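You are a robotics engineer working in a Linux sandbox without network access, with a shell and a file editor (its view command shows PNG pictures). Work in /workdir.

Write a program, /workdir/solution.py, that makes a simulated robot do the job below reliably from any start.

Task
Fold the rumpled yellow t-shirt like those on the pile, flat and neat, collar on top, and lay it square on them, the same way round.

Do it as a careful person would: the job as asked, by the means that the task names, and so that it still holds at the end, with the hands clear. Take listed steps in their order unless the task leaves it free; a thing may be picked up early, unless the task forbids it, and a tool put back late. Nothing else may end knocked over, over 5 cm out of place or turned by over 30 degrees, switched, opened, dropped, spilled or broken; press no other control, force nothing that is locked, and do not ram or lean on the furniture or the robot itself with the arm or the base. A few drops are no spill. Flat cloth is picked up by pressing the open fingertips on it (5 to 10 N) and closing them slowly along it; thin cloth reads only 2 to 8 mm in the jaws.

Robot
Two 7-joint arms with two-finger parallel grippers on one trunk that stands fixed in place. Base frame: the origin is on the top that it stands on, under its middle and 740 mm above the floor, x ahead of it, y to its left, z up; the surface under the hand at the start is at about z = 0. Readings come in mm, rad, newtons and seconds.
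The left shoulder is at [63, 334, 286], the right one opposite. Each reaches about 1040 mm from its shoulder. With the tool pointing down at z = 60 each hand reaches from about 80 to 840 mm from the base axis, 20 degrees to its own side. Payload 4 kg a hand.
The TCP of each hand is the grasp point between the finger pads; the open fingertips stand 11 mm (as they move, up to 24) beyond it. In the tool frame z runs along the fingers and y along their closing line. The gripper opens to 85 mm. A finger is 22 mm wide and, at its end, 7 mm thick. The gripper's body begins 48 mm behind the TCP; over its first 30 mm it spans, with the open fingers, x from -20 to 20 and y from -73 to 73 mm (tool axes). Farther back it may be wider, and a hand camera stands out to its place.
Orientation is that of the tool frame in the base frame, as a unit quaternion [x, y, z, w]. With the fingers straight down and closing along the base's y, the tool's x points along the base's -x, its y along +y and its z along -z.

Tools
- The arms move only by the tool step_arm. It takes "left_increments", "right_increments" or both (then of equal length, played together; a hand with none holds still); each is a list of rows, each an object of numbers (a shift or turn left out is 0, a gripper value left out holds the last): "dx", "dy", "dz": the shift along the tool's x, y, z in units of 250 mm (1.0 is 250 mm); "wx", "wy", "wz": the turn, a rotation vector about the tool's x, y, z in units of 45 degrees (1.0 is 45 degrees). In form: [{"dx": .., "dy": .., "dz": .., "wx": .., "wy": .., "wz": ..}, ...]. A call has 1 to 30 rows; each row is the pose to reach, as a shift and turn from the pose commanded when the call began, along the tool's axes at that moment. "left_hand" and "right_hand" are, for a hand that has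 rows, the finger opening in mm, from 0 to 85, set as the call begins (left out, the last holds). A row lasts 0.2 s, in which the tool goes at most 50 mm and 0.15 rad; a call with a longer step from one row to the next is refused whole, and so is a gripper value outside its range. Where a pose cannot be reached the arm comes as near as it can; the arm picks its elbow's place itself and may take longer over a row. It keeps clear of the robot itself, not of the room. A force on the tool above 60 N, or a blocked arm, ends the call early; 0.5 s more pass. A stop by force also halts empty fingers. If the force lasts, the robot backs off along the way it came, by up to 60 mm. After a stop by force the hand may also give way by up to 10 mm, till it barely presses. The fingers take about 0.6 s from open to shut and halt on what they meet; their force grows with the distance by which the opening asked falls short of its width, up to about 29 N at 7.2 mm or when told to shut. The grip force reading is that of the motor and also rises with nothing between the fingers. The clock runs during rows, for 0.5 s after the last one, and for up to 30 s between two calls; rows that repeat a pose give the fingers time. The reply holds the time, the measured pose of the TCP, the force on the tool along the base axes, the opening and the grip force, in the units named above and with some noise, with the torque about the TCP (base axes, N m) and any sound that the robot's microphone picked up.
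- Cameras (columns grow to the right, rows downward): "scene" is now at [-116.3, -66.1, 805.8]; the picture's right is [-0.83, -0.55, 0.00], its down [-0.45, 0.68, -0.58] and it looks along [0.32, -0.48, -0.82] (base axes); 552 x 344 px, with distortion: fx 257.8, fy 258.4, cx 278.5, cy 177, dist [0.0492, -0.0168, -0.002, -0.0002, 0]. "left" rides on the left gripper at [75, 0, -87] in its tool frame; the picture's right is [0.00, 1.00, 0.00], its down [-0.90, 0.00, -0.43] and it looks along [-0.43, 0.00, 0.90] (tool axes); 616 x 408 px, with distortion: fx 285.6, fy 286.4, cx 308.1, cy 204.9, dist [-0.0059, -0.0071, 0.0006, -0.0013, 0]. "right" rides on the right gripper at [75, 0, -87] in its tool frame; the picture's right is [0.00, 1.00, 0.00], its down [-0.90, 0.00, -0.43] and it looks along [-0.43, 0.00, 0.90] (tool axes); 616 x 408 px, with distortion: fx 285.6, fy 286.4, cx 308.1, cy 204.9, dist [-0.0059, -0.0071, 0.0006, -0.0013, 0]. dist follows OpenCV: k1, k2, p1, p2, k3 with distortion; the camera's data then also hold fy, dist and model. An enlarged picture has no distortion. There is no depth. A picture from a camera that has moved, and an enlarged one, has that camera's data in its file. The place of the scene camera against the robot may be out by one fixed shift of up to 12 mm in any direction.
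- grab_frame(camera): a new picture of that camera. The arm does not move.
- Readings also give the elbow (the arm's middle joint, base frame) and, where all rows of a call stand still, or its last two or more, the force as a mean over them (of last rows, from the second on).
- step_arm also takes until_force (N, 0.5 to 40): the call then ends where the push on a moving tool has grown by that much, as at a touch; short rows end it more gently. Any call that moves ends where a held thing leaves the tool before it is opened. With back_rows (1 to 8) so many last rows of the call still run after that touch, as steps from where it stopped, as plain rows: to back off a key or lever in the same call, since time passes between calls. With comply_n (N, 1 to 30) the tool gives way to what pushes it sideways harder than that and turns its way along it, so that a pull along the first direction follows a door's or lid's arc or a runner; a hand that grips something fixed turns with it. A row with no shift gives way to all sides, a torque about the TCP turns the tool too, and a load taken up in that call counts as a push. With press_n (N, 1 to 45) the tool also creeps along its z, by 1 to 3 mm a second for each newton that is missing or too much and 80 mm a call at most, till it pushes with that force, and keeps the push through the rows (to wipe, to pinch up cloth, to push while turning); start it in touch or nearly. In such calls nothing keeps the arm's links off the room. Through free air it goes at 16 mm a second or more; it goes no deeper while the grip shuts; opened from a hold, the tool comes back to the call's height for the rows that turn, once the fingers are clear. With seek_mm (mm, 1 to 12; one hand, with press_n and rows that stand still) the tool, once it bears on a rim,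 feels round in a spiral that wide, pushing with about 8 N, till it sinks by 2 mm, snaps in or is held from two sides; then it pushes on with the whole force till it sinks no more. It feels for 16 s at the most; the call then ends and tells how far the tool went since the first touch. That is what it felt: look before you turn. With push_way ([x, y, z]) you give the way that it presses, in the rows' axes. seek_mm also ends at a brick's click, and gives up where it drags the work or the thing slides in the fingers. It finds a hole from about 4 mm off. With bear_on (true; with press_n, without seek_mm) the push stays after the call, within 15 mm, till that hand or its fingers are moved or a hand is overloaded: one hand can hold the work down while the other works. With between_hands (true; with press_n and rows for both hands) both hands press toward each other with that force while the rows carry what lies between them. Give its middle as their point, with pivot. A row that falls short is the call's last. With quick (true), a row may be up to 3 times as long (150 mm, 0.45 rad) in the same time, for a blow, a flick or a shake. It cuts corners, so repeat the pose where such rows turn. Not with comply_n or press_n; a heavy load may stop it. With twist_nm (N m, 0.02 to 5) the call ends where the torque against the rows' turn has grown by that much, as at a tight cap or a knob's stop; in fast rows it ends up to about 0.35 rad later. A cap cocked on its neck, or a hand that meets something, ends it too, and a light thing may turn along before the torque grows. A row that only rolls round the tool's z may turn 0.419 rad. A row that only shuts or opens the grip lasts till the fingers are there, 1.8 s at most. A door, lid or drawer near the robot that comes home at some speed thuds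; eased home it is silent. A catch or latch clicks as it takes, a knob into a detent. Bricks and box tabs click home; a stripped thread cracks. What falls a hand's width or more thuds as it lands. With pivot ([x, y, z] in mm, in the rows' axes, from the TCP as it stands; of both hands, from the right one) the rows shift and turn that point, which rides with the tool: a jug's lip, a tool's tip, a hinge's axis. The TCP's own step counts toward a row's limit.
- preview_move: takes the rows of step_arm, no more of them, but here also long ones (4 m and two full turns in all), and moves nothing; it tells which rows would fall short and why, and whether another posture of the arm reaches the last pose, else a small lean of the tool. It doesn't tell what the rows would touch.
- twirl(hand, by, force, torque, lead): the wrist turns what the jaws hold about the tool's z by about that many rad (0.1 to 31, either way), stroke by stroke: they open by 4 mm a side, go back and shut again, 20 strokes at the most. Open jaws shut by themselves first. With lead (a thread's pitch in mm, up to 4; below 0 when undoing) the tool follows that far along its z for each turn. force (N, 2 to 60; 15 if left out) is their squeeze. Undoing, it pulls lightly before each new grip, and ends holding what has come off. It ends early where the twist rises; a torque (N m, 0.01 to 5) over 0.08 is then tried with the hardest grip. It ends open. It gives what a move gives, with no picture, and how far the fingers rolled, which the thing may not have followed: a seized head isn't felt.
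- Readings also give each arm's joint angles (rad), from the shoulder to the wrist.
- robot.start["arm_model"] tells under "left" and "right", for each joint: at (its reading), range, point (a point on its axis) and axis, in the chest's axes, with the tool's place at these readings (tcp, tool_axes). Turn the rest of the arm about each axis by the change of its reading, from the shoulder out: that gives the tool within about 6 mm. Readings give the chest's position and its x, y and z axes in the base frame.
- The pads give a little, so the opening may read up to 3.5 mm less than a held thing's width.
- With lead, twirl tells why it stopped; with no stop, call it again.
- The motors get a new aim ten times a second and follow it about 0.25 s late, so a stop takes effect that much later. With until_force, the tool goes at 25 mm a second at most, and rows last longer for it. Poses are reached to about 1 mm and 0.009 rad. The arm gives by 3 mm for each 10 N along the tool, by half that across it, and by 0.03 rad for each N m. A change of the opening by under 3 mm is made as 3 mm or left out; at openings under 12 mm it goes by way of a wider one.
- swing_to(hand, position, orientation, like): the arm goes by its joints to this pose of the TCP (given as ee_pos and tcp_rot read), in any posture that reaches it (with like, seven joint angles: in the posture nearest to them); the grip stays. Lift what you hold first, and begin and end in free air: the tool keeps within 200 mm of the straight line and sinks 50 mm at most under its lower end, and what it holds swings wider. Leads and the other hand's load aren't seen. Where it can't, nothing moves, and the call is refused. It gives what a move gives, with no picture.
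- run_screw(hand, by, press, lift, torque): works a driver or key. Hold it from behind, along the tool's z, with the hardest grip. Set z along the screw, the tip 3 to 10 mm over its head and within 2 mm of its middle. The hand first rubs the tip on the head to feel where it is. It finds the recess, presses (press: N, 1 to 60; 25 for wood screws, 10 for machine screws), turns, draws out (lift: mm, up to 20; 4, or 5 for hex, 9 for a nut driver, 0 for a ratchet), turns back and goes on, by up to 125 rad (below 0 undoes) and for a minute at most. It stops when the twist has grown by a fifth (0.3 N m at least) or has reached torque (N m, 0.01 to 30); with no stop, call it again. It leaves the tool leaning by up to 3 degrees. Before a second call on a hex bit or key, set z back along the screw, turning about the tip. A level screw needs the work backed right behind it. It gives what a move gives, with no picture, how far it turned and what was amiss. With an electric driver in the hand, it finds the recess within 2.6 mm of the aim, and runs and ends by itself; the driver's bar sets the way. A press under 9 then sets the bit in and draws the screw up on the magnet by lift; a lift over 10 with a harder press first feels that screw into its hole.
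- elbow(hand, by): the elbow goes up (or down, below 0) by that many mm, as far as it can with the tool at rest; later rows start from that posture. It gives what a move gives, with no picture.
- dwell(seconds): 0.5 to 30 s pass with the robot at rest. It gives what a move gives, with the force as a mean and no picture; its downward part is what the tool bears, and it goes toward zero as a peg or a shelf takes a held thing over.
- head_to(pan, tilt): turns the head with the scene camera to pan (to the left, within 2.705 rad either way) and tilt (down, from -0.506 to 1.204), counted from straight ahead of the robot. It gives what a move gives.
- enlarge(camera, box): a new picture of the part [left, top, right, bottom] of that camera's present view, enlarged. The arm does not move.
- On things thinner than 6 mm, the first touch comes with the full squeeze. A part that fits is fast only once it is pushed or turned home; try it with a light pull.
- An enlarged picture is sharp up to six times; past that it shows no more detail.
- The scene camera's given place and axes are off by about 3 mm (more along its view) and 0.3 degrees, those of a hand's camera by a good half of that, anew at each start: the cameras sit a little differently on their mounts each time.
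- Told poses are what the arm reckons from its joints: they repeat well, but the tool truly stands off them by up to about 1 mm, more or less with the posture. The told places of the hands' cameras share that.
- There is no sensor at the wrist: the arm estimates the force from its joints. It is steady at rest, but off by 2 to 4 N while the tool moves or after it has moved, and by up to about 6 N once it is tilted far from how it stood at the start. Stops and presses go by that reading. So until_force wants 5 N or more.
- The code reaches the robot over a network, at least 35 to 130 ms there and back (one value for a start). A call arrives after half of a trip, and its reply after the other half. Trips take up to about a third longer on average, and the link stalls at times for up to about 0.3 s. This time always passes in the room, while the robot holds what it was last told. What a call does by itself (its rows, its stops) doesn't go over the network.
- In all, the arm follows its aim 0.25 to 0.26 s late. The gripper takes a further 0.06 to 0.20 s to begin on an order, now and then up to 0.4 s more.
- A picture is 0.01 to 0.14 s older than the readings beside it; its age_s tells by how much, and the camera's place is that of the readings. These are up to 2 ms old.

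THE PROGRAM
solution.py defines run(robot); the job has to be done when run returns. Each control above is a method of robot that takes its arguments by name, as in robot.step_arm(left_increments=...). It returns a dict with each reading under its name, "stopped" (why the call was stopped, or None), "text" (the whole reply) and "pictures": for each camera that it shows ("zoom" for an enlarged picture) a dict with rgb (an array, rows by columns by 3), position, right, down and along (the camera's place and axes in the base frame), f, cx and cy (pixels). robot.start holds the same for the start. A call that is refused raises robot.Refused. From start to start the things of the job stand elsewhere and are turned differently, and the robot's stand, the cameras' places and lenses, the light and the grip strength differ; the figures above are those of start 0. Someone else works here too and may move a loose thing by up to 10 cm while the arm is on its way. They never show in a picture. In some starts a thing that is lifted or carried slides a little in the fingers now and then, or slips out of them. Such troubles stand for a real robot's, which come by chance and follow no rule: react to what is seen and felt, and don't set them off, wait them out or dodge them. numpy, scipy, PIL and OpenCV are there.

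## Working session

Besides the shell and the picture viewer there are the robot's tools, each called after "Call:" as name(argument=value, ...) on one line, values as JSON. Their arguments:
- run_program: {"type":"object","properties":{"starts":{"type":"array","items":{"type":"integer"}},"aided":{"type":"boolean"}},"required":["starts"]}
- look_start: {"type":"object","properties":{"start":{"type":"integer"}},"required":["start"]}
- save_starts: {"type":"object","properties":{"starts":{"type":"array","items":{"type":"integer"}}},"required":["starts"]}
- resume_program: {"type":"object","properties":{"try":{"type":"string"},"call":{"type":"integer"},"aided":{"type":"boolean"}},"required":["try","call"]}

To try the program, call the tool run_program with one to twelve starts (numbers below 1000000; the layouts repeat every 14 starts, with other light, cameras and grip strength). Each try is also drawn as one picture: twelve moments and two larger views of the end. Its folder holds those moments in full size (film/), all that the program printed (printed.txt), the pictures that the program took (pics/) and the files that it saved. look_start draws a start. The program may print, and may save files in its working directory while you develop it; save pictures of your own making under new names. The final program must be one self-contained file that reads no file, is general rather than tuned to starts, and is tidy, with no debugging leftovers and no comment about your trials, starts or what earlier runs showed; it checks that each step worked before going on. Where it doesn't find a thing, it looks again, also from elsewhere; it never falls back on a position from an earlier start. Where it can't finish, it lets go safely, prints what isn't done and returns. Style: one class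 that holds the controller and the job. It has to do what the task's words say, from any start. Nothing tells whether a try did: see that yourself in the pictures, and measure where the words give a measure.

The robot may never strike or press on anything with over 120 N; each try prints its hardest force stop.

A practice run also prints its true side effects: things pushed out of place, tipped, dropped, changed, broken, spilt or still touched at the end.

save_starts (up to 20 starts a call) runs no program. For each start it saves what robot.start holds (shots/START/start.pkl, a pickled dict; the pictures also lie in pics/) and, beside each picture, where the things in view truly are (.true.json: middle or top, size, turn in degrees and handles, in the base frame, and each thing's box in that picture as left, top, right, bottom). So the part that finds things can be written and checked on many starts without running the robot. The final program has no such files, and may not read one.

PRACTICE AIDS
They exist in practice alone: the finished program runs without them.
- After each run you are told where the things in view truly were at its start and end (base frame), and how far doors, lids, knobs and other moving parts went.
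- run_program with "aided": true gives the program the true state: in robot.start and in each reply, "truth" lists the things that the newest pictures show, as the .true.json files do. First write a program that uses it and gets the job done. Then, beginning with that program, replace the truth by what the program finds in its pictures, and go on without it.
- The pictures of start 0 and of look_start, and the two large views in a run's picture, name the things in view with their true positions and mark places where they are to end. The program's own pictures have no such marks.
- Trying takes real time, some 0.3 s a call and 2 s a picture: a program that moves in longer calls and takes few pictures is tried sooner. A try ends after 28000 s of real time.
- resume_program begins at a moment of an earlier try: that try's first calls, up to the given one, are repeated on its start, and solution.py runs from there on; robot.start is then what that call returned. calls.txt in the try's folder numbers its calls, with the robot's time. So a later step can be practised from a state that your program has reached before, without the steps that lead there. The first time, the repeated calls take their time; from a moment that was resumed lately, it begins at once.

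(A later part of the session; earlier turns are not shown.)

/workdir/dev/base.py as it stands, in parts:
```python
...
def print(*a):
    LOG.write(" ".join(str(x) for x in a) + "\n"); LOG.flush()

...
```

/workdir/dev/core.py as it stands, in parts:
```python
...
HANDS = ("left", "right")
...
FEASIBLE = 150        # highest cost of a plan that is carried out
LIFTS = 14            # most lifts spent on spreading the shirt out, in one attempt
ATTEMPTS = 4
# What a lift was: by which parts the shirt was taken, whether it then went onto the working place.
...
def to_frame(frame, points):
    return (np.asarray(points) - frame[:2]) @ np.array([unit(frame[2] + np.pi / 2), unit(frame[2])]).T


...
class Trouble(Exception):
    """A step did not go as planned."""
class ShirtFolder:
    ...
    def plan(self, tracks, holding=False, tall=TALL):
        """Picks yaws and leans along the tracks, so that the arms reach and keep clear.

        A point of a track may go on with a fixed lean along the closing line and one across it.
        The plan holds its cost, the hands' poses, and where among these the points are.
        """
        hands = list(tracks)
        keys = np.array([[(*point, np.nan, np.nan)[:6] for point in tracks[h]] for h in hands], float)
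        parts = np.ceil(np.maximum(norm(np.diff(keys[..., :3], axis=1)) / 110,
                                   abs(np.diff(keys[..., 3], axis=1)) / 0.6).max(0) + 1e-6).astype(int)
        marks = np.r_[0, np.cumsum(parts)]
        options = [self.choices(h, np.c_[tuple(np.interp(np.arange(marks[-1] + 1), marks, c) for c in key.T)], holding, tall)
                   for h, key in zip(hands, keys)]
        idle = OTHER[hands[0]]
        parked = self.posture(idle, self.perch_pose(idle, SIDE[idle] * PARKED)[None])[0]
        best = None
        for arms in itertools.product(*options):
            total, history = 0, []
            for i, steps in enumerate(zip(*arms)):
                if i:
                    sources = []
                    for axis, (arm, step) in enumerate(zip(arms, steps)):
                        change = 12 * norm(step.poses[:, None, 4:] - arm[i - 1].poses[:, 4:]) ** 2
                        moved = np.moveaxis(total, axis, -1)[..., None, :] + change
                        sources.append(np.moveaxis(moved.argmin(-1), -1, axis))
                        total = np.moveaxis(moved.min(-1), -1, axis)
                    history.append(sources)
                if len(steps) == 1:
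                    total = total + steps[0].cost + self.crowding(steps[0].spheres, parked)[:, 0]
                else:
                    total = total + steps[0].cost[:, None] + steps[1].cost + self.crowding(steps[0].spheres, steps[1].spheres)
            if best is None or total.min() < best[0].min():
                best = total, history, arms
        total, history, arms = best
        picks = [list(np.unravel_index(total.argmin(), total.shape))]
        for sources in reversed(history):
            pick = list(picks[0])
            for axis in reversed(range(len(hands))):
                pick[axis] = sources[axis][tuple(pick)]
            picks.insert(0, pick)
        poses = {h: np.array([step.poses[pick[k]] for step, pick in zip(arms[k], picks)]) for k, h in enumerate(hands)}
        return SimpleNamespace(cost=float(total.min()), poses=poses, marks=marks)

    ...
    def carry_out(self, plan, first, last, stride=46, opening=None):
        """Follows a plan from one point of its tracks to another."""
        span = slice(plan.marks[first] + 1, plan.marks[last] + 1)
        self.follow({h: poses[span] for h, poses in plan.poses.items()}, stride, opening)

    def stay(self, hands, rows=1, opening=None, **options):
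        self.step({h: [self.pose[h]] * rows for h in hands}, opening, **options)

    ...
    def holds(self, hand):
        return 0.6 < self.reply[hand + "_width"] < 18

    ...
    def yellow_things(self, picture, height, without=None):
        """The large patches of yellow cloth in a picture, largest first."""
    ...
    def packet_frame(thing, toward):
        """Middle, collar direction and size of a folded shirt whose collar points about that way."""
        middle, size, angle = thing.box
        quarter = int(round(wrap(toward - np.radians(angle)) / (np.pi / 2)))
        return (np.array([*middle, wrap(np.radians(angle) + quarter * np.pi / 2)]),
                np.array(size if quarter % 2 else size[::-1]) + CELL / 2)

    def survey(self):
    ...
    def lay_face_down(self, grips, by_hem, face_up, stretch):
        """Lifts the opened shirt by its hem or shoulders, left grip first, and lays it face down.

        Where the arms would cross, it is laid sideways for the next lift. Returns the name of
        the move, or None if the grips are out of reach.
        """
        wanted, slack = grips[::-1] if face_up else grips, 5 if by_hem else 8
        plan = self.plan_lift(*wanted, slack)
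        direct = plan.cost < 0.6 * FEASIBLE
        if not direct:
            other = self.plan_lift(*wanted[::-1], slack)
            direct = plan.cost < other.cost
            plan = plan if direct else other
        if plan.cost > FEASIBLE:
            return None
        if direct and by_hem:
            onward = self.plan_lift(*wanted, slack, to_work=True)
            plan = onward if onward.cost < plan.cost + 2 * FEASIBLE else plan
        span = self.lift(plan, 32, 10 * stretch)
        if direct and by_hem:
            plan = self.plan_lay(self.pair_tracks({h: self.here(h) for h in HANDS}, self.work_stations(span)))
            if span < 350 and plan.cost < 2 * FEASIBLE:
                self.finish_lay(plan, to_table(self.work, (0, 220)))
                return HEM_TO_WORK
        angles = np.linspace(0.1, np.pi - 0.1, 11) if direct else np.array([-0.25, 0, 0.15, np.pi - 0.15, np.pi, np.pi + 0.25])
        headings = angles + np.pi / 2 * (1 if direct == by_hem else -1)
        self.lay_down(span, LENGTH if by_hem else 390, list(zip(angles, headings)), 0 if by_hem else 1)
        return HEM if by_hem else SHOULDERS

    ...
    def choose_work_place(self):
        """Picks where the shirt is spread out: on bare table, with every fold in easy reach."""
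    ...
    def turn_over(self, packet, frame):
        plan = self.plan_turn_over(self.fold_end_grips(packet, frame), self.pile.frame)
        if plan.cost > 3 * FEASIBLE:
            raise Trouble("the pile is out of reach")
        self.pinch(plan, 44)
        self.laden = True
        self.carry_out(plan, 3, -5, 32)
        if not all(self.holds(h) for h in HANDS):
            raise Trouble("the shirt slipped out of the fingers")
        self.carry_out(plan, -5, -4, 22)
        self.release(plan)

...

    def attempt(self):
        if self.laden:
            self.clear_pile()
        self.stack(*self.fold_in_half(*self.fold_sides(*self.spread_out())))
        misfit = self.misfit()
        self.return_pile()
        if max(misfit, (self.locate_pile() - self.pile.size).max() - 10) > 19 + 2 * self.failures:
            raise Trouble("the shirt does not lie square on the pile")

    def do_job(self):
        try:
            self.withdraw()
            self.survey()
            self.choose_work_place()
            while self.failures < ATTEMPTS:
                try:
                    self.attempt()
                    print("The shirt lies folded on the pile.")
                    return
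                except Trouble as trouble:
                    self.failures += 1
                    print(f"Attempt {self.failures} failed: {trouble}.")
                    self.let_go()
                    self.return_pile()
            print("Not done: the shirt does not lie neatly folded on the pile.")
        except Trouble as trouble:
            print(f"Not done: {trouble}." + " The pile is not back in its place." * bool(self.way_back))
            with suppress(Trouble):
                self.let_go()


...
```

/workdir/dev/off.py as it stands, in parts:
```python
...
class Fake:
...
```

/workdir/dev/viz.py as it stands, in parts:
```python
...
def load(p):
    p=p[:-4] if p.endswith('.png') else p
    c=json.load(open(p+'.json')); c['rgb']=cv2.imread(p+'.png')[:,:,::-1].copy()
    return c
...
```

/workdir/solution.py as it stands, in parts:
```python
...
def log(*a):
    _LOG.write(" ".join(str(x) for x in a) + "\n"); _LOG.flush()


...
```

```bash
cd /workdir; export OMP_NUM_THREADS=1; python3 - <<'E'
import re
p='/workdir/dev/core.py'; s=open(p).read()
def rep(a,b):
    global s
    assert s.count(a)==1,(s.count(a),a); s=s.replace(a,b)
rep('''        The plan holds its cost, the hands' poses, and where among these the points are.''',
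'''        The plan holds its cost, the hands' poses, the cost up to each, and where among these the points are.''')
rep("total, history = 0, []","total, totals, history = 0, [], []")
rep('''            if best is None or total.min() < best[0].min():
                best = total, history, arms
        total, history, arms = best
        picks = [list(np.unravel_index(total.argmin(), total.shape))]
''','''                totals.append(total)
            if best is None or total.min() < best[0][-1].min():
                best = totals, history, arms
        totals, history, arms = best
        picks = [list(np.unravel_index(totals[-1].argmin(), totals[-1].shape))]
''')
rep('''        return SimpleNamespace(cost=float(total.min()), poses=poses, marks=marks)''',
'''        running = [float(total[tuple(pick)]) for total, pick in zip(totals, picks)]
        return SimpleNamespace(cost=running[-1], poses=poses, running=running, marks=marks)''')
rep('''            plan = onward if onward.cost < plan.cost + 2 * FEASIBLE else plan
''','''            if onward.running[onward.marks[-1]] < plan.cost + 30 and onward.cost < plan.cost + 2 * FEASIBLE:
                plan = onward
''')
rep("direct = plan.cost < 0.6 * FEASIBLE","direct = plan.cost < 0.5 * FEASIBLE")
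rep("LIFTS = 14 ","LIFTS = 20 ")
rep("ATTEMPTS = 4","ATTEMPTS = 5")
rep('''    def attempt(self):
        if self.laden:
''','''    def attempt(self):
        self.choose_work_place()
        if self.laden:
''')
rep('''            self.survey()
            self.choose_work_place()
''','''            self.survey()
''')
open(p,'w').write(s)
E
cat dev/t18.py; python3 dev/t18.py 035_start42 035_start44 035_start45 035_start47 035_start48 035_start49 035_start50 035_start51 035_start52 035_start53; cat dev/t19.py
```

```text
import sys,re; sys.path.insert(0,'/workdir/dev')
from off import *
for run in sys.argv[1:]:
    fs=[x for x in sorted(glob.glob(f'/workdir/runs/{run}/pics/*.png')) if '/000_' not in x]
    L=open(f'/workdir/runs/{run}/log.txt').read().split('\n'); n=-1
    f=ShirtFolder(Fake(0))
    for l in L:
        if ' picture ' in l: n+=1
        m=re.search(r'state (namespace\(.*emblem=array\([^)]*\)\))',l)
        if m: pile=eval(m[1],dict(namespace=SimpleNamespace,array=np.array))
        if '< misfit' in l:
            st=[t for t in f.yellow_things(load(fs[n]),pile.top+14) if t.emblem is not None][0]
            loc=to_frame(pile.frame,st.outline)
            fr,size=f.packet_frame(st,pile.frame[2])
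            print(run,l.strip(),'top',round(pile.top),'size',pile.size,'over u+ v+',loc.max(0)-pile.size/2,'u- v-',-loc.min(0)-pile.size/2,'emb',to_frame(pile.frame,st.emblem)-pile.emblem,'ink',round(st.ink/pile.ink,2),'sq',round(st.squareness,2),size)
035_start42 < misfit 11.56 top 34 size [184.49 222.4 ] over u+ v+ [-2.17 13.53] u- v- [ 8.18 -6.21] emb [-7.   27.51] ink 1.02 sq 0.9 [191. 229.]
035_start44 < misfit 28.36 top 40 size [183.98 220.57] over u+ v+ [2.69 3.21] u- v- [13.45 28.51] emb [-23.95 -29.94] ink 0.92 sq 0.9 [192.05 250.11]
035_start45 < misfit 17.26 top 37 size [184.68 224.08] over u+ v+ [ 2.29 17.08] u- v- [2.84 7.85] emb [-9.65 23.72] ink 0.98 sq 0.91 [190.47 248.24]
035_start47 < misfit 12.00 top 38 size [183.49 222.37] over u+ v+ [-2.42  4.28] u- v- [-2.32 12.14] emb [-15.15  -9.29] ink 0.97 sq 0.91 [178.75 240.  ]
035_start48 < misfit 11.60 top 33 size [184.14 224.41] over u+ v+ [11.83 15.02] u- v- [ 7.86 -0.55] emb [-10.63  27.41] ink 0.96 sq 0.91 [206.13 235.17]
035_start49 < misfit 10.02 top 34 size [186.71 224.79] over u+ v+ [-2.72  9.94] u- v- [7.3  6.79] emb [-11.     9.91] ink 0.91 sq 0.9 [191.78 242.73]
035_start50 < misfit 13.57 top 34 size [185.93 226.47] over u+ v+ [13.56  6.61] u- v- [10.8  -2.92] emb [-9.12 26.18] ink 1.06 sq 0.91 [210.87 230.46]
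035_start50 < misfit 19.04 top 34 size [185.93 226.47] over u+ v+ [ 9.09 10.73] u- v- [19.    2.78] emb [-19.61  18.62] ink 0.99 sq 0.92 [215. 241.]
035_start51 < misfit 7.19 top 35 size [184.54 224.45] over u+ v+ [7.36 2.82] u- v- [-1.38  6.59] emb [-4.37  9.98] ink 1.02 sq 0.91 [189.52 232.66]
035_start51 < misfit 6.77 top 35 size [184.54 224.45] over u+ v+ [-0.13  6.37] u- v- [6.66 0.5 ] emb [-14.45  12.08] ink 0.98 sq 0.89 [193. 231.]
035_start52 < misfit 6.27 top 38 size [184.62 224.57] over u+ v+ [ 6.3  -0.25] u- v- [ 1.04 -0.88] emb [-0.64 15.81] ink 0.98 sq 0.89 [192.57 223.54]
035_start53 < misfit 13.22 top 32 size [184.41 222.65] over u+ v+ [1.07 2.84] u- v- [12.88 -4.1 ] emb [-15.73   8.88] ink 1.0 sq 0.89 [199. 221.]
035_start53 < misfit 9.80 top 32 size [184.41 222.65] over u+ v+ [-0.14 -2.29] u- v- [ 9.81 -4.3 ] emb [-1.53 14.52] ink 1.01 sq 0.94 [195.39 215.82]
import sys; sys.path.insert(0,'/workdir/dev')
from smoke import *
for s in map(int,sys.argv[1:]):
    f,heap,pic=setup(s); f.robot=Kin(f.robot.start); f.reply=f.robot.dwell(); f.withdraw()
    f.choose_work_place(); print(s,f.work,f.work_middle)
    for d in ((0,0,0),(-15,10,0),(10,-15,.05)):
        fr=f.work+d
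        sh=synth(f,to_table(fr,f.pattern()),4700)
        hem=f.hem_grips(*to_table(fr,[(158,0),(-158,0)])); so=f.shoulder_grips(sh,fr)
        print('  hem down/up',[round(f.plan_lift(*g,5).cost) if np.isfinite(f.plan_lift(*g,5).cost) else -1 for g in (hem,hem[::-1])],'shoulders down/up',[round(min(f.plan_lift(*g,8).cost,9999)) for g in (so,so[::-1])])
    fl=f.finish_lay
    def lay(plan,mid): print('    lay',round(plan.cost),mid,{h:p[plan.marks[-4]][:2] for h,p in plan.poses.items()}); fl(plan,mid)
    f.finish_lay=lay
    sh=synth(f,to_table(f.work,f.pattern()),4700)
    for up in (1,0):
      sh.ink=4700*up
      for moves in (['hem to work'],['hem to work','mishap']):
        try: print('  face up',up,moves,f.smooth(sh,*f.flaws(sh,f.work),moves))
        except Trouble as e: print('  trouble',e); f.let_go()
```

```bash
cd /workdir; export OMP_NUM_THREADS=1; cat dev/stackv.py; rm -f v/s.png; python3 dev/stackv.py 6 035_start44 035_start45 035_start47 035_start49 034_start30 034_start31 034_start35 034_start41; grep -A14 "> turn_over" runs/035_start44/log.txt | cut -c1-250 | tail -4;  awk '/> turn_over/{f=1} f&&/poses/{g=1} g{print; n++} n>7{exit}' runs/035_start44/log.txt | cut -c1-290
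```

```text
"""Face-down packet, the shirt on the pile at the berth, and at home, with the pile's true outline."""
import sys,re; sys.path.insert(0,'/workdir/dev')
from viz import *
ims=[];nm=[]
for run in sys.argv[2:]:
    fs=[x for x in sorted(glob.glob(f'/workdir/runs/{run}/pics/*.png')) if '/000_' not in x]
    L=open(f'/workdir/runs/{run}/log.txt').read().split('\n'); n=-1; pile=None; want=[]
    for l in L:
        if ' picture ' in l: n+=1
        m=re.search(r'TRUTH pile \[([-\d.]+), ([-\d.]+), 3[01].0\] ([-\d.]+)',l)
        if m: pile=(float(m[1]),float(m[2]),np.radians(float(m[3]))+np.pi/2)
        m=re.search(r'state namespace\(frame=array\(\[([^\]]*)\]',l)
        if m and 'TRUTH' not in ''.join(L): pile=tuple(map(float,m[1].split(',')))
        if '< check_packet' in l: want.append((n,np.array(re.findall(r'\[([^\]]*)\]',l)[-1].split(),float),16,'down'))
        if '< misfit' in l or 'TROUBLE in misfit' in l: want.append((n,pile,54,l.strip()[2:16]))
    if not any(w[2]>20 for w in want): continue
    want.append((n-1,pile,54,'home')); want.append((n,pile,54,'aslant'))
    for n,fr,z,name in want:
        c=load(fs[n]); x,y,a=fr; r=0.8; H=200
        im=ortho(c,x-H,x+H,y-H,y+H,z=z,res=r,grid=False)
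        k=im.shape[0]/2; im=cv2.warpAffine(im,cv2.getRotationMatrix2D((k,k),-np.degrees(a),1),im.shape[:2]); k=int(k)
        cv2.rectangle(im,(k-118,k-143),(k+118,k+143),(0,255,255),1)
        ims.append(im[k-190:k+190,k-160:k+160].copy()); nm.append(run[4:]+' '+name)
sheet(ims,int(sys.argv[1]),'/workdir/v/s.png',nm)
  #386 [909.5] step 4 {} |l [732, 407, 107] F=[-2.0, -0.6, 1.9] w=7.2 g=26.8 j=[-0.1, 0.8, 0.1, 1.5, -0.5, 0.4, 2.0] |r [751, 238, 106] F=[-0.6, 0.4, 0.3] w=7.2 g=29.4 j=[0.7, 1.3, 0.5, 0.5, -0.7, 0.8, -1.9] 
  #387 [912.0] step 2 {'left_hand': 26.0, 'right_hand': 26.0} |l [732, 407, 108] F=[-1.3, 0.2, 1.7] w=26.4 g=0.0 j=[-0.1, 0.8, 0.1, 1.5, -0.5, 0.4, 2.0] |r [751, 238, 106] F=[0.0, -1.1, 0.9] w=26.0 g=0.0 j=[0.7, 1.3, 0.5, 0.5, -0.7, 0.8, -1.9] 
  #388 [913.2] step 3 {} |l [736, 408, 187] F=[-1.7, 1.3, 0.4] w=26.4 g=0.2 j=[0.0, 0.8, 0.3, 1.1, -0.4, 1.0, 1.8] |r [750, 235, 184] F=[0.9, -1.3, -0.6] w=26.0 g=0.1 j=[0.7, 1.1, 0.4, 0.6, -0.7, 0.8, -1.8] 
  #389 [917.0] step 9 {'quick': True} |l [244, 351, 537] F=[-2.6, 0.0, 0.9] w=26.4 g=0.0 j=[0.0, -0.4, 0.1, 1.4, 0.0, 1.8, 1.6] |r [203, -213, 537] F=[0.3, -0.6, -0.2] w=26.0 g=0.1 j=[1.3, -0.5, 0.3, 1.5, 0.1, 1.8, -2.4] 
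   poses {'left': array([308.11, 193.16,  28.  ,   2.16,   0.06,   0.12]), 'right': array([403.16,  54.58,  28.  ,   2.16,  -0.13,   0.42])}
  #385 [908.1] step 23 {} |l [681, 404, 151] F=[-2.0, -1.3, 0.2] w=7.2 g=27.3 j=[-0.1, 0.7, 0.1, 1.5, -0.5, 0.6, 2.0] |r [699, 234, 149] F=[0.8, -0.1, 0.6] w=7.2 g=29.3 j=[0.8, 1.2, 0.5, 0.5, -0.6, 1.0, -2.0] 
  #386 [909.5] step 4 {} |l [732, 407, 107] F=[-2.0, -0.6, 1.9] w=7.2 g=26.8 j=[-0.1, 0.8, 0.1, 1.5, -0.5, 0.4, 2.0] |r [751, 238, 106] F=[-0.6, 0.4, 0.3] w=7.2 g=29.4 j=[0.7, 1.3, 0.5, 0.5, -0.7, 0.8, -1.9] 
  #387 [912.0] step 2 {'left_hand': 26.0, 'right_hand': 26.0} |l [732, 407, 108] F=[-1.3, 0.2, 1.7] w=26.4 g=0.0 j=[-0.1, 0.8, 0.1, 1.5, -0.5, 0.4, 2.0] |r [751, 238, 106] F=[0.0, -1.1, 0.9] w=26.0 g=0.0 j=[0.7, 1.3, 0.5, 0.5, -0.7, 0.8, -1.9] 
  #388 [913.2] step 3 {} |l [736, 408, 187] F=[-1.7, 1.3, 0.4] w=26.4 g=0.2 j=[0.0, 0.8, 0.3, 1.1, -0.4, 1.0, 1.8] |r [750, 235, 184] F=[0.9, -1.3, -0.6] w=26.0 g=0.1 j=[0.7, 1.1, 0.4, 0.6, -0.7, 0.8, -1.8] 
  #389 [917.0] step 9 {'quick': True} |l [244, 351, 537] F=[-2.6, 0.0, 0.9] w=26.4 g=0.0 j=[0.0, -0.4, 0.1, 1.4, 0.0, 1.8, 1.6] |r [203, -213, 537] F=[0.3, -0.6, -0.2] w=26.0 g=0.1 j=[1.3, -0.5, 0.3, 1.5, 0.1, 1.8, -2.4] 
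[917s 3452r] > misfit ()
  #390 [924.8] swin 0 {'hand': 'right'} |r [217, -437, 540] F=[0.2, 0.4, -0.4] w=26.0 g=0.1 j=[-0.6, -0.5, 0.0, 1.5, -0.0, 1.8, 0.0] 
```

View /workdir/v/s.png

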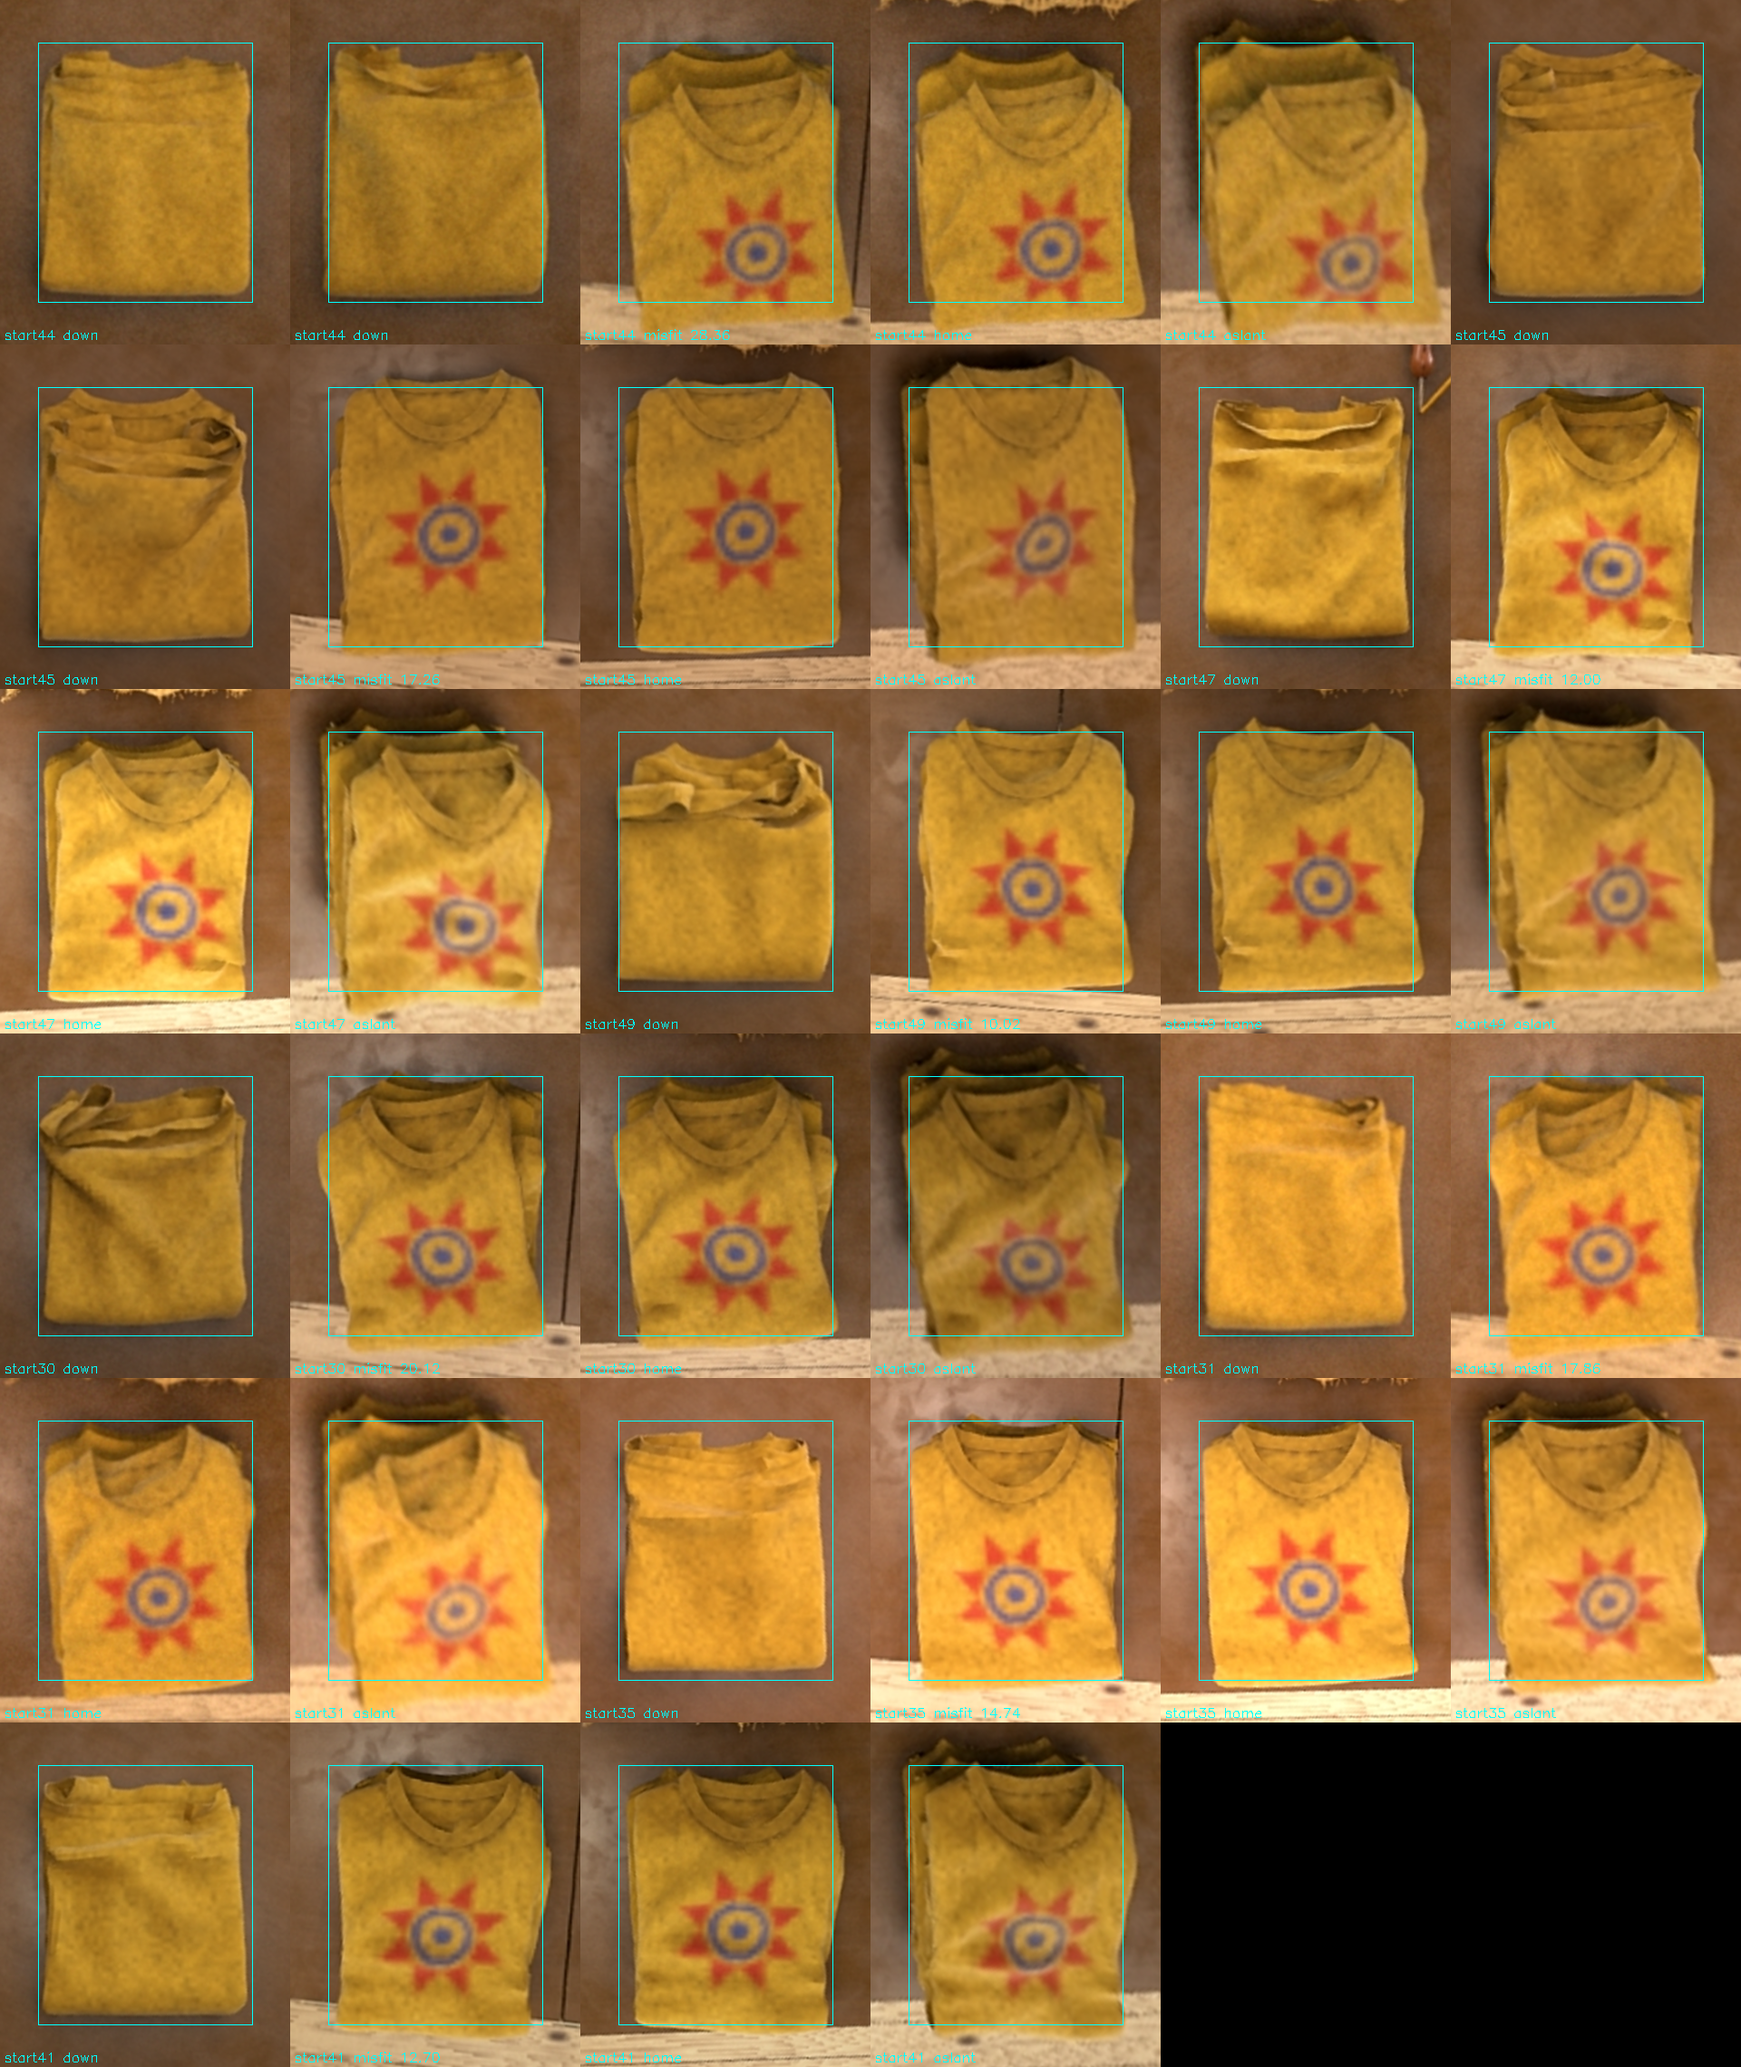

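```bash
cd /workdir; export OMP_NUM_THREADS=1; diff <(grep -n "for out, z in ((3" dev/core_v6.py) <(grep -n "for out, z in ((3" dev/core.py); grep -n "for out, z in ((3" runs/03[345]_start{17,31,44}/solution.py 2>/dev/null; cat > dev/t31.py <<'E'
import sys,re; sys.path.insert(0,'/workdir/dev')
from off import *
rows=[]
for d in sorted(g for a in sys.argv[1:] for g in glob.glob(f'/workdir/runs/{a}_start*')):
    fs=[x for x in sorted(glob.glob(f'{d}/pics/*.png'),key=lambda p:int(os.path.basename(p).split('_')[0])) if '/000_' not in x]
    L=open(f'{d}/log.txt').read().split('\n'); n=-1
    f=ShirtFolder(Fake(0)); s=int(d.split('start')[1])%14
    for i,l in enumerate(L):
        if ' picture ' in l: n+=1
        m=re.search(r'state (namespace\(.*emblem=array\([^)]*\)\))',l)
        if m: pile=eval(m[1],dict(namespace=SimpleNamespace,array=np.array))
        if '< check_packet' in l: box=eval(re.search(r'box=(\(\(.*?\), \(.*?\), [-\d.]+\))',l)[1]); fr=np.array(re.findall(r'\[([^\]]*)\]',l)[-1].split(),float); ps=f.packet_frame(SimpleNamespace(box=box),fr[2])[1]
        if '< misfit' in l or 'TROUBLE in misfit' in l:
            st=[t for t in f.yellow_things(load(fs[n]),58) if t.emblem is not None]
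            if not st: continue
            st=st[0]; loc=to_frame(pile.frame,st.outline); e=to_frame(pile.frame,st.emblem)-pile.emblem
            print(os.path.basename(d),'B' if s in (2,3,5,7,13) else 'A','top',round(pile.top),'packet',np.round(ps),'over v+ %.0f v- %.0f u+ %.0f u- %.0f'%(loc[:,1].max()-pile.size[1]/2,-loc[:,1].min()-pile.size[1]/2,loc[:,0].max()-pile.size[0]/2,-loc[:,0].min()-pile.size[0]/2),'emb',np.round(e),'berth',np.round(pile.frame,2))
E
python3 dev/t31.py 033 034 035 | sort -k2,2 -s
```

```text
1c1
< 1203:                     for out, z in ((312, 300), (282, 250), (242, 222), (108, 115), (54, 71))]
---
> 1225:                     for out, z in ((317, 300), (287, 250), (247, 222), (113, 115), (59, 71))]
runs/034_start31/solution.py:1203:                     for out, z in ((312, 300), (282, 250), (242, 222), (108, 115), (54, 71))]
runs/035_start44/solution.py:1220:                     for out, z in ((317, 300), (287, 250), (247, 222), (113, 115), (59, 71))]
033_start15 A top 36 packet [185. 214.] over v+ -3 v- 3 u+ -1 u- 21 emb [-18.   3.] berth [ 438.11 -376.59    1.61]
033_start20 A top 32 packet [184. 216.] over v+ 3 v- 7 u+ -3 u- 12 emb [-15.  14.] berth [ 425.41 -345.71    1.61]
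034_start39 A top 33 packet [181. 208.] over v+ 6 v- -5 u+ -1 u- -1 emb [ 7. 21.] berth [ 420.59 -297.23    1.61]
034_start40 A top 32 packet [188. 213.] over v+ 5 v- 6 u+ 6 u- 3 emb [-13.  12.] berth [ 427.55 -319.42    1.6 ]
035_start42 A top 34 packet [184. 214.] over v+ 12 v- -8 u+ -2 u- 4 emb [-5. 28.] berth [ 417.12 -337.66    1.59]
035_start48 A top 33 packet [184. 224.] over v+ 11 v- -3 u+ 12 u- 3 emb [-8. 28.] berth [ 437.38 -343.58    1.62]
035_start50 A top 34 packet [179. 216.] over v+ 4 v- -5 u+ 13 u- 8 emb [-7. 27.] berth [ 397.24 -337.14    1.65]
035_start50 A top 34 packet [203. 220.] over v+ 9 v- 1 u+ 9 u- 13 emb [-17.  19.] berth [ 434.   -338.      1.57]
035_start51 A top 35 packet [184. 215.] over v+ 1 v- 4 u+ 7 u- -3 emb [-3. 11.] berth [ 397.47 -353.04    1.61]
035_start51 A top 35 packet [171. 223.] over v+ 2 v- -2 u+ -0 u- 2 emb [-12.  13.] berth [ 456.92 -345.      1.61]
035_start52 A top 38 packet [181. 224.] over v+ -0 v- -3 u+ 6 u- -1 emb [ 1. 16.] berth [ 419.17 -347.49    1.62]
035_start53 A top 32 packet [176. 222.] over v+ -1 v- -7 u+ 1 u- 7 emb [-12.   9.] berth [ 481.45 -291.67    1.63]
035_start53 A top 32 packet [182. 215.] over v+ -4 v- -8 u+ -0 u- 4 emb [ 2. 15.] berth [ 472.   -283.      1.57]
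033_start16 B top 36 packet [191. 216.] over v+ 7 v- 18 u+ 1 u- 5 emb [-8. -7.] berth [699.06 337.81  -3.06]
033_start17 B top 39 packet [182. 212.] over v+ 6 v- 12 u+ 2 u- 2 emb [-10.   2.] berth [706.88 238.38  -3.04]
033_start19 B top 32 packet [182. 216.] over v+ 18 v- 2 u+ 13 u- 1 emb [-6. 18.] berth [699.39 331.64  -3.04]
033_start21 B top 39 packet [186. 213.] over v+ 11 v- 4 u+ -3 u- 8 emb [-17.  21.] berth [651.97 357.83  -3.06]
034_start30 B top 33 packet [178. 207.] over v+ 4 v- 14 u+ 12 u- 1 emb [-8. -8.] berth [706.04 320.54  -3.06]
034_start31 B top 39 packet [176. 217.] over v+ 8 v- 16 u+ 2 u- -1 emb [-4. -2.] berth [701.47 298.18  -3.04]
034_start35 B top 35 packet [178. 211.] over v+ 5 v- 10 u+ 0 u- -3 emb [ 4. -0.] berth [643.02 363.44  -3.05]
034_start41 B top 37 packet [180. 210.] over v+ 2 v- 10 u+ -6 u- 9 emb [-9.  2.] berth [701.37 315.21  -3.09]
035_start44 B top 40 packet [198. 218.] over v+ 3 v- 27 u+ 2 u- 12 emb [-24. -28.] berth [700.99 321.92  -3.04]
035_start45 B top 37 packet [187. 220.] over v+ 17 v- 4 u+ 1 u- 2 emb [-10.  26.] berth [709.07 297.18  -3.02]
035_start47 B top 38 packet [180. 209.] over v+ 4 v- 8 u+ -4 u- -4 emb [-15.  -7.] berth [687.7 272.9  -3.1]
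035_start49 B top 34 packet [192. 209.] over v+ 10 v- 1 u+ -4 u- 5 emb [-11.  13.] berth [643.68 423.89  -3.06]
```

```bash
cd /workdir; export OMP_NUM_THREADS=1; for r in 035_start42 035_start44 035_start45 035_start47 035_start48 035_start49 035_start50 035_start51 035_start52 035_start53; do echo $r; grep -B8 "< misfit" runs/$r/log.txt | grep -E "TRUTH|misfit" | tail -4 | tr '\n' ' '; echo; done; python3 - <<'E'
import json,glob
for o in json.load(open('/workdir/shots/0/pics/000_scene.true.json'))['things']:
    if 'shirt' in o['name'] or o['name'].startswith('folded'): print(o)
E
```

```text
035_start42
    TRUTH [[371, -247, 50], [460, -250, 49], [455, -279, 57], [358, -305, 56]] [414, -222, 37] 0.27 78.0     TRUTH pile [417.0, -338.0, 31.0] 0.0     TRUTH pile [418.0, -333.0, 10.0] 1.0    < misfit 11.56 
035_start44
    TRUTH [[646, 253, 51], [634, 338, 51], [694, 358, 61], [743, 322, 57]] [619, 324, 49] 0.27 77.0     TRUTH pile [698.0, 318.0, 31.0] 95.0     TRUTH pile [685.0, 321.0, 10.0] 93.0    < misfit 28.36 
035_start45
    TRUTH [[662, 252, 51], [639, 347, 51], [695, 293, 70], [680, 246, 60]] [587, 289, 33] 0.29 82.0     TRUTH pile [707.0, 295.0, 31.0] 96.0     TRUTH pile [693.0, 300.0, 10.0] 94.0    < misfit 17.26 
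035_start47
    TRUTH [[615, 233, 57], [628, 284, 58], [690, 330, 56], [680, 232, 52]] [594, 276, 44] 0.25 80.0     TRUTH pile [687.0, 272.0, 31.0] 93.0     TRUTH pile [673.0, 277.0, 10.0] 91.0    < misfit 12.00 
035_start48
    TRUTH [[379, -284, 49], [494, -251, 44], [438, -312, 61], [435, -305, 51]] [435, -223, 40] 0.29 83.0     TRUTH pile [439.0, -342.0, 31.0] 1.0     TRUTH pile [440.0, -335.0, 10.0] 1.0    < misfit 11.60 
035_start49
    TRUTH [[586, 357, 45], [570, 466, 51], [625, 474, 51], [626, 380, 57]] [535, 413, 43] 0.28 81.0     TRUTH pile [645.0, 420.0, 31.0] 94.0     TRUTH pile [632.0, 423.0, 10.0] 93.0    < misfit 10.02 
035_start50
    TRUTH [[361, -271, 45], [498, -256, 43], [520, -298, 61], [428, -320, 62]] [446, -223, 43] 0.32 79.0     TRUTH pile [436.0, -337.0, 31.0] 0.0     TRUTH pile [439.0, -333.0, 10.0] -1.0    < misfit 19.04 
035_start51
    TRUTH [[422, -259, 43], [497, -253, 59], [509, -312, 60], [411, -371, 58]] [467, -238, 43] 0.25 87.0     TRUTH pile [454.0, -342.0, 31.0] 0.0     TRUTH pile [467.0, -330.0, 10.0] 1.0    < misfit 6.77 
035_start52
    TRUTH [[354, -258, 50], [456, -278, 57], [422, -310, 59], [477, -318, 58]] [397, -239, 44] 0.26 87.0     TRUTH pile [415.0, -344.0, 31.0] 2.0     TRUTH pile [420.0, -339.0, 10.0] 0.0    < misfit 6.27 
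035_start53
    TRUTH [[429, -198, 43], [533, -192, 51], [497, -225, 66], [449, -281, 50]] [473, -178, 43] 0.27 81.0     TRUTH pile [471.0, -283.0, 31.0] 0.0     TRUTH pile [484.0, -280.0, 10.0] 0.0    < misfit 9.80 
{'name': 'yellow t-shirt', 'centre': [379.0, -457.0, 26.0], 'corners': [[289.0, -357.0, 7.0], [335.0, -563.0, 8.0], [487.0, -503.0, 5.0], [455.0, -390.0, 23.0]], 'top_z': 73.0, 'own_corners': [[362.0, -449.0, 1.0], [391.0, -510.0, 1.0], [409.0, -547.0, 5.0], [321.0, -378.0, 1.0]], 'lies_open': 0.24, 'neck': [369.0, -572.0, 1.0], 'box': [201, 145, 254, 200]}
{'name': 'folded yellow t-shirt', 'centre': [682.0, -485.0, 31.0], 'size': [189.0, 229.0, 21.0], 'yaw': 1.0, 'tilt': 0, 'foot_top_z': [21.0, 42.0], 'box': [145, 110, 207, 154]}
```

```bash
cd /workdir; for r in 035_start42 035_start44 035_start45 035_start47 035_start48 035_start49 035_start50 035_start51 035_start52 035_start53 034_start30 034_start31 034_start35 034_start39 034_start40 034_start41; do echo -n "$r: "; tac runs/$r/log.txt | awk '{print} /< spread_out/{f=1} f&&/TRUTH \[/{exit}' | tac | grep -E "TRUTH \[|> (fold |turn_over|push)" | sed -E 's/.*TRUTH.* ([0-9.]+) ([0-9.]+)$/\2/; s/.*> ([a-z_]+).*/\1/' | tr '\n' ' '; echo; done; tail -30 runs/035_start52/printed.txt | cut -c1-400; ls runs/035_start52 runs/035_start52/film
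```

```text
035_start42: 31.0 fold 28.0 fold 34.0 fold 39.0 39.0 push 39.0 push 39.0 turn_over 78.0 push 77.0 push 77.0 77.0 77.0 
035_start44: 37.0 fold 38.0 fold 47.0 fold 40.0 40.0 push 40.0 turn_over 77.0 push 77.0 77.0 77.0 
035_start45: 34.0 fold 29.0 fold 35.0 fold 44.0 44.0 push 44.0 turn_over 82.0 push 82.0 82.0 82.0 
035_start47: 30.0 fold 32.0 fold 35.0 fold 40.0 40.0 push 40.0 turn_over 80.0 push 79.0 79.0 79.0 
035_start48: 26.0 fold 31.0 fold 36.0 fold 42.0 42.0 push 42.0 push 42.0 turn_over 83.0 push 83.0 push 83.0 83.0 83.0 
035_start49: 34.0 fold 30.0 fold 32.0 fold 49.0 49.0 push 49.0 turn_over 81.0 push 81.0 81.0 81.0 
035_start50: 36.0 fold 31.0 fold 36.0 fold 39.0 39.0 push 39.0 push 39.0 turn_over 79.0 push 78.0 push 78.0 78.0 78.0 
035_start51: 24.0 fold 27.0 fold 36.0 fold 43.0 43.0 push 43.0 push 43.0 turn_over 87.0 push 87.0 push 86.0 86.0 86.0 
035_start52: 26.0 fold 29.0 fold 35.0 fold 39.0 39.0 push 39.0 push 39.0 turn_over 87.0 push 87.0 push 87.0 87.0 87.0 
035_start53: 35.0 fold 39.0 fold 41.0 fold 43.0 43.0 push 43.0 push 43.0 turn_over 81.0 push 80.0 push 80.0 80.0 80.0 
034_start30: 23.0 fold 30.0 fold 33.0 fold 44.0 44.0 push 44.0 turn_over 81.0 push 81.0 81.0 81.0 
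034_start31: 33.0 fold 30.0 fold 36.0 fold 42.0 42.0 push 42.0 turn_over 84.0 push 83.0 83.0 83.0 
034_start35: 29.0 fold 30.0 fold 40.0 fold 44.0 44.0 push 44.0 turn_over 78.0 push 78.0 78.0 78.0 
034_start39: 27.0 fold 34.0 fold 46.0 fold 40.0 40.0 push 40.0 push 40.0 turn_over 88.0 push 87.0 push 86.0 86.0 86.0 
034_start40: 27.0 fold 29.0 fold 29.0 fold 39.0 39.0 push 39.0 push 39.0 turn_over 82.0 push 81.0 push 81.0 81.0 81.0 
034_start41: 29.0 fold 36.0 fold 37.0 fold 42.0 42.0 push 42.0 turn_over 77.0 push 77.0 77.0 77.0 
Attempt 1 failed: the folded shirt is not neat.
Trying again: an arm was held up.
Trying again: an arm was held up.
The shirt lies folded on the pile.
runs/035_start52:
calls.txt
film
film.png
log.txt
pics
printed.txt
room.png
shot01.png
shot02.png
shot03.png
shot04.png
shot05.png
shot06.png
shot07.png
shot08.png
shot09.png
shot10.png
shot11.png
shot12.png
shot13.png
shot14.png
shot15.png
shot16.png
shot17.png
shot18.png
shot19.png
shot20.png
shot21.png
shot22.png
shot23.png
shot24.png
solution.py
state.pkl

runs/035_start52/film:
00_0s.png
01_56s.png
02_95s.png
03_146s.png
04_220s.png
05_308s.png
06_431s.png
07_604s.png
08_837s.png
09_985s.png
10_1153s.png
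11_1301s.png
```

```bash
cd /workdir; export OMP_NUM_THREADS=1; python3 - <<'E'
p='/workdir/dev/core.py'; s=open(p).read()
def rep(a,b):
    global s
    assert s.count(a)==1,(s.count(a),a); s=s.replace(a,b)
rep('''        self.carry_out(plan, 3, -5, 32)
        if not all(self.holds(h) for h in HANDS):
            raise Trouble("the shirt slipped out of the fingers")
        self.carry_out(plan, -5, -4, 22)
''','''        self.carry_out(plan, 3, -7, 32)
        self.stay(HANDS, 8)
        if not all(self.holds(h) for h in HANDS):
            raise Trouble("the shirt slipped out of the fingers")
        self.carry_out(plan, -7, -4, 14)
''')
open(p,'w').write(s)
E
grep -n -A3 "> misfit" runs/034_start39/log.txt | cut -c1-200; grep -n -B2 "> misfit" runs/034_start39/log.txt | cut -c1-200; tail -50 runs/034_start39/calls.txt | head -24 | cut -c1-120; grep "TRUTH pile" runs/034_start39/log.txt | tail -12; cat dev/job31.py | head -30
```

```text
317:[470s 1415r] > misfit ()
318-  #184 [474.6] swin 0 {'hand': 'left'} |l [217, 437, 539] F=[-0.2, -1.1, 0.7] w=26.0 g=0.0 j=[-0.6, -0.5, 0.0, 1.5, -0.0, 1.8, 0.0] 
319-  #185 [476.4] swin 0 {'hand': 'right'} |r [250, -313, 540] F=[2.0, -0.7, 0.8] w=26.0 g=0.0 j=[0.1, -0.4, 0.0, 1.5, 0.0, 1.8, 0.0] 
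320-  #186 [477.6] step 2 {'quick': True, 'right_hand': 85.0} |r [299, -308, 400] F=[-0.8, 0.4, 0.5] w=85.2 g=0.0 j=[0.1, -0.5, 0.0, 2.0, -0.0, 1.2, 0.0] 
315-  #182 [466.1] step 3 {} |l [497, -340, 174] F=[0.6, -0.4, 0.1] w=26.0 g=0.1 j=[0.8, 1.1, -0.2, 0.5, -0.4, 1.2, -0.8] |r [347, -353, 181] F=[0.6, 1.1, 1.9] w=26.0 g=0.1 j=[0.8, -0.1, 0.7, 2.5, 0.5
316-  #183 [469.8] step 10 {'quick': True} |l [160, 172, 538] F=[1.5, -1.7, -0.8] w=26.0 g=0.2 j=[0.9, -0.4, 0.0, 1.5, -0.1, 1.8, -1.0] |r [244, -346, 538] F=[1.3, 0.1, -0.7] w=26.0 g=0.0 j=[0.5, -0.5
317:[470s 1415r] > misfit ()
174 444.6 s swing_to
175 447.1 s step_arm
176 448.3 s step_arm
177 449.5 s step_arm
178 455.3 s step_arm
179 461.3 s step_arm
180 462.8 s step_arm
181 464.0 s step_arm
182 466.1 s step_arm
183 469.8 s step_arm
184 474.6 s swing_to
185 476.4 s swing_to
186 477.6 s step_arm
187 478.4 s step_arm
188 478.5 s grab_frame
189 479.7 s step_arm
190 487.5 s swing_to
191 489.7 s step_arm
192 490.7 s step_arm
193 493.5 s step_arm
194 497.1 s step_arm
195 498.5 s step_arm
196 501.5 s step_arm
197 506.7 s swing_to
    TRUTH pile [423.0, -602.0, 31.0] 6.0
    TRUTH pile [434.0, -586.0, 10.0] 3.0
    TRUTH pile [423.0, -294.0, 31.0] 2.0
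    TRUTH pile [432.0, -289.0, 10.0] 1.0
    TRUTH pile [423.0, -294.0, 31.0] 2.0
    TRUTH pile [432.0, -289.0, 10.0] 1.0
    TRUTH pile [443.0, -599.0, 31.0] 0.0
    TRUTH pile [453.0, -591.0, 10.0] -3.0
    TRUTH pile [778.0, -588.0, 31.0] 0.0
    TRUTH pile [778.0, -579.0, 10.0] -1.0
    TRUTH pile [778.0, -588.0, 31.0] 0.0
    TRUTH pile [778.0, -579.0, 10.0] -1.0
def job(f):
    restore(f, "025_start7")
    f.shirt_at = np.array([490., 145])
    f.pile.size = np.array([185., 223])
    packet, frame = f.check_packet(0.49)
    grips = f.fold_end_grips(packet, frame)
    route = f.choose_route(packet, grips)
    for goal in route[1:]:
        f.push(goal, False)
    f.locate_pile(f.pile.frame[:2])
    plan = f.plan_turn_over(grips, f.pile.frame)
    f.pinch(plan, 44)
    last = 3
    for k in (-7, -6, -4):
        f.carry_out(plan, last, k, 32 if last == 3 else 22); peek(f, "left"); last = k
    f.release(plan)
    f.look_at(f.pile.frame[:2], 400, 130)
    for goal in route[-2::-1]:
        f.push(goal, True)
    f.look_at(f.pile.frame[:2], 400, 130)
    f.look_at(f.pile.frame[:2], 400, 400)
```

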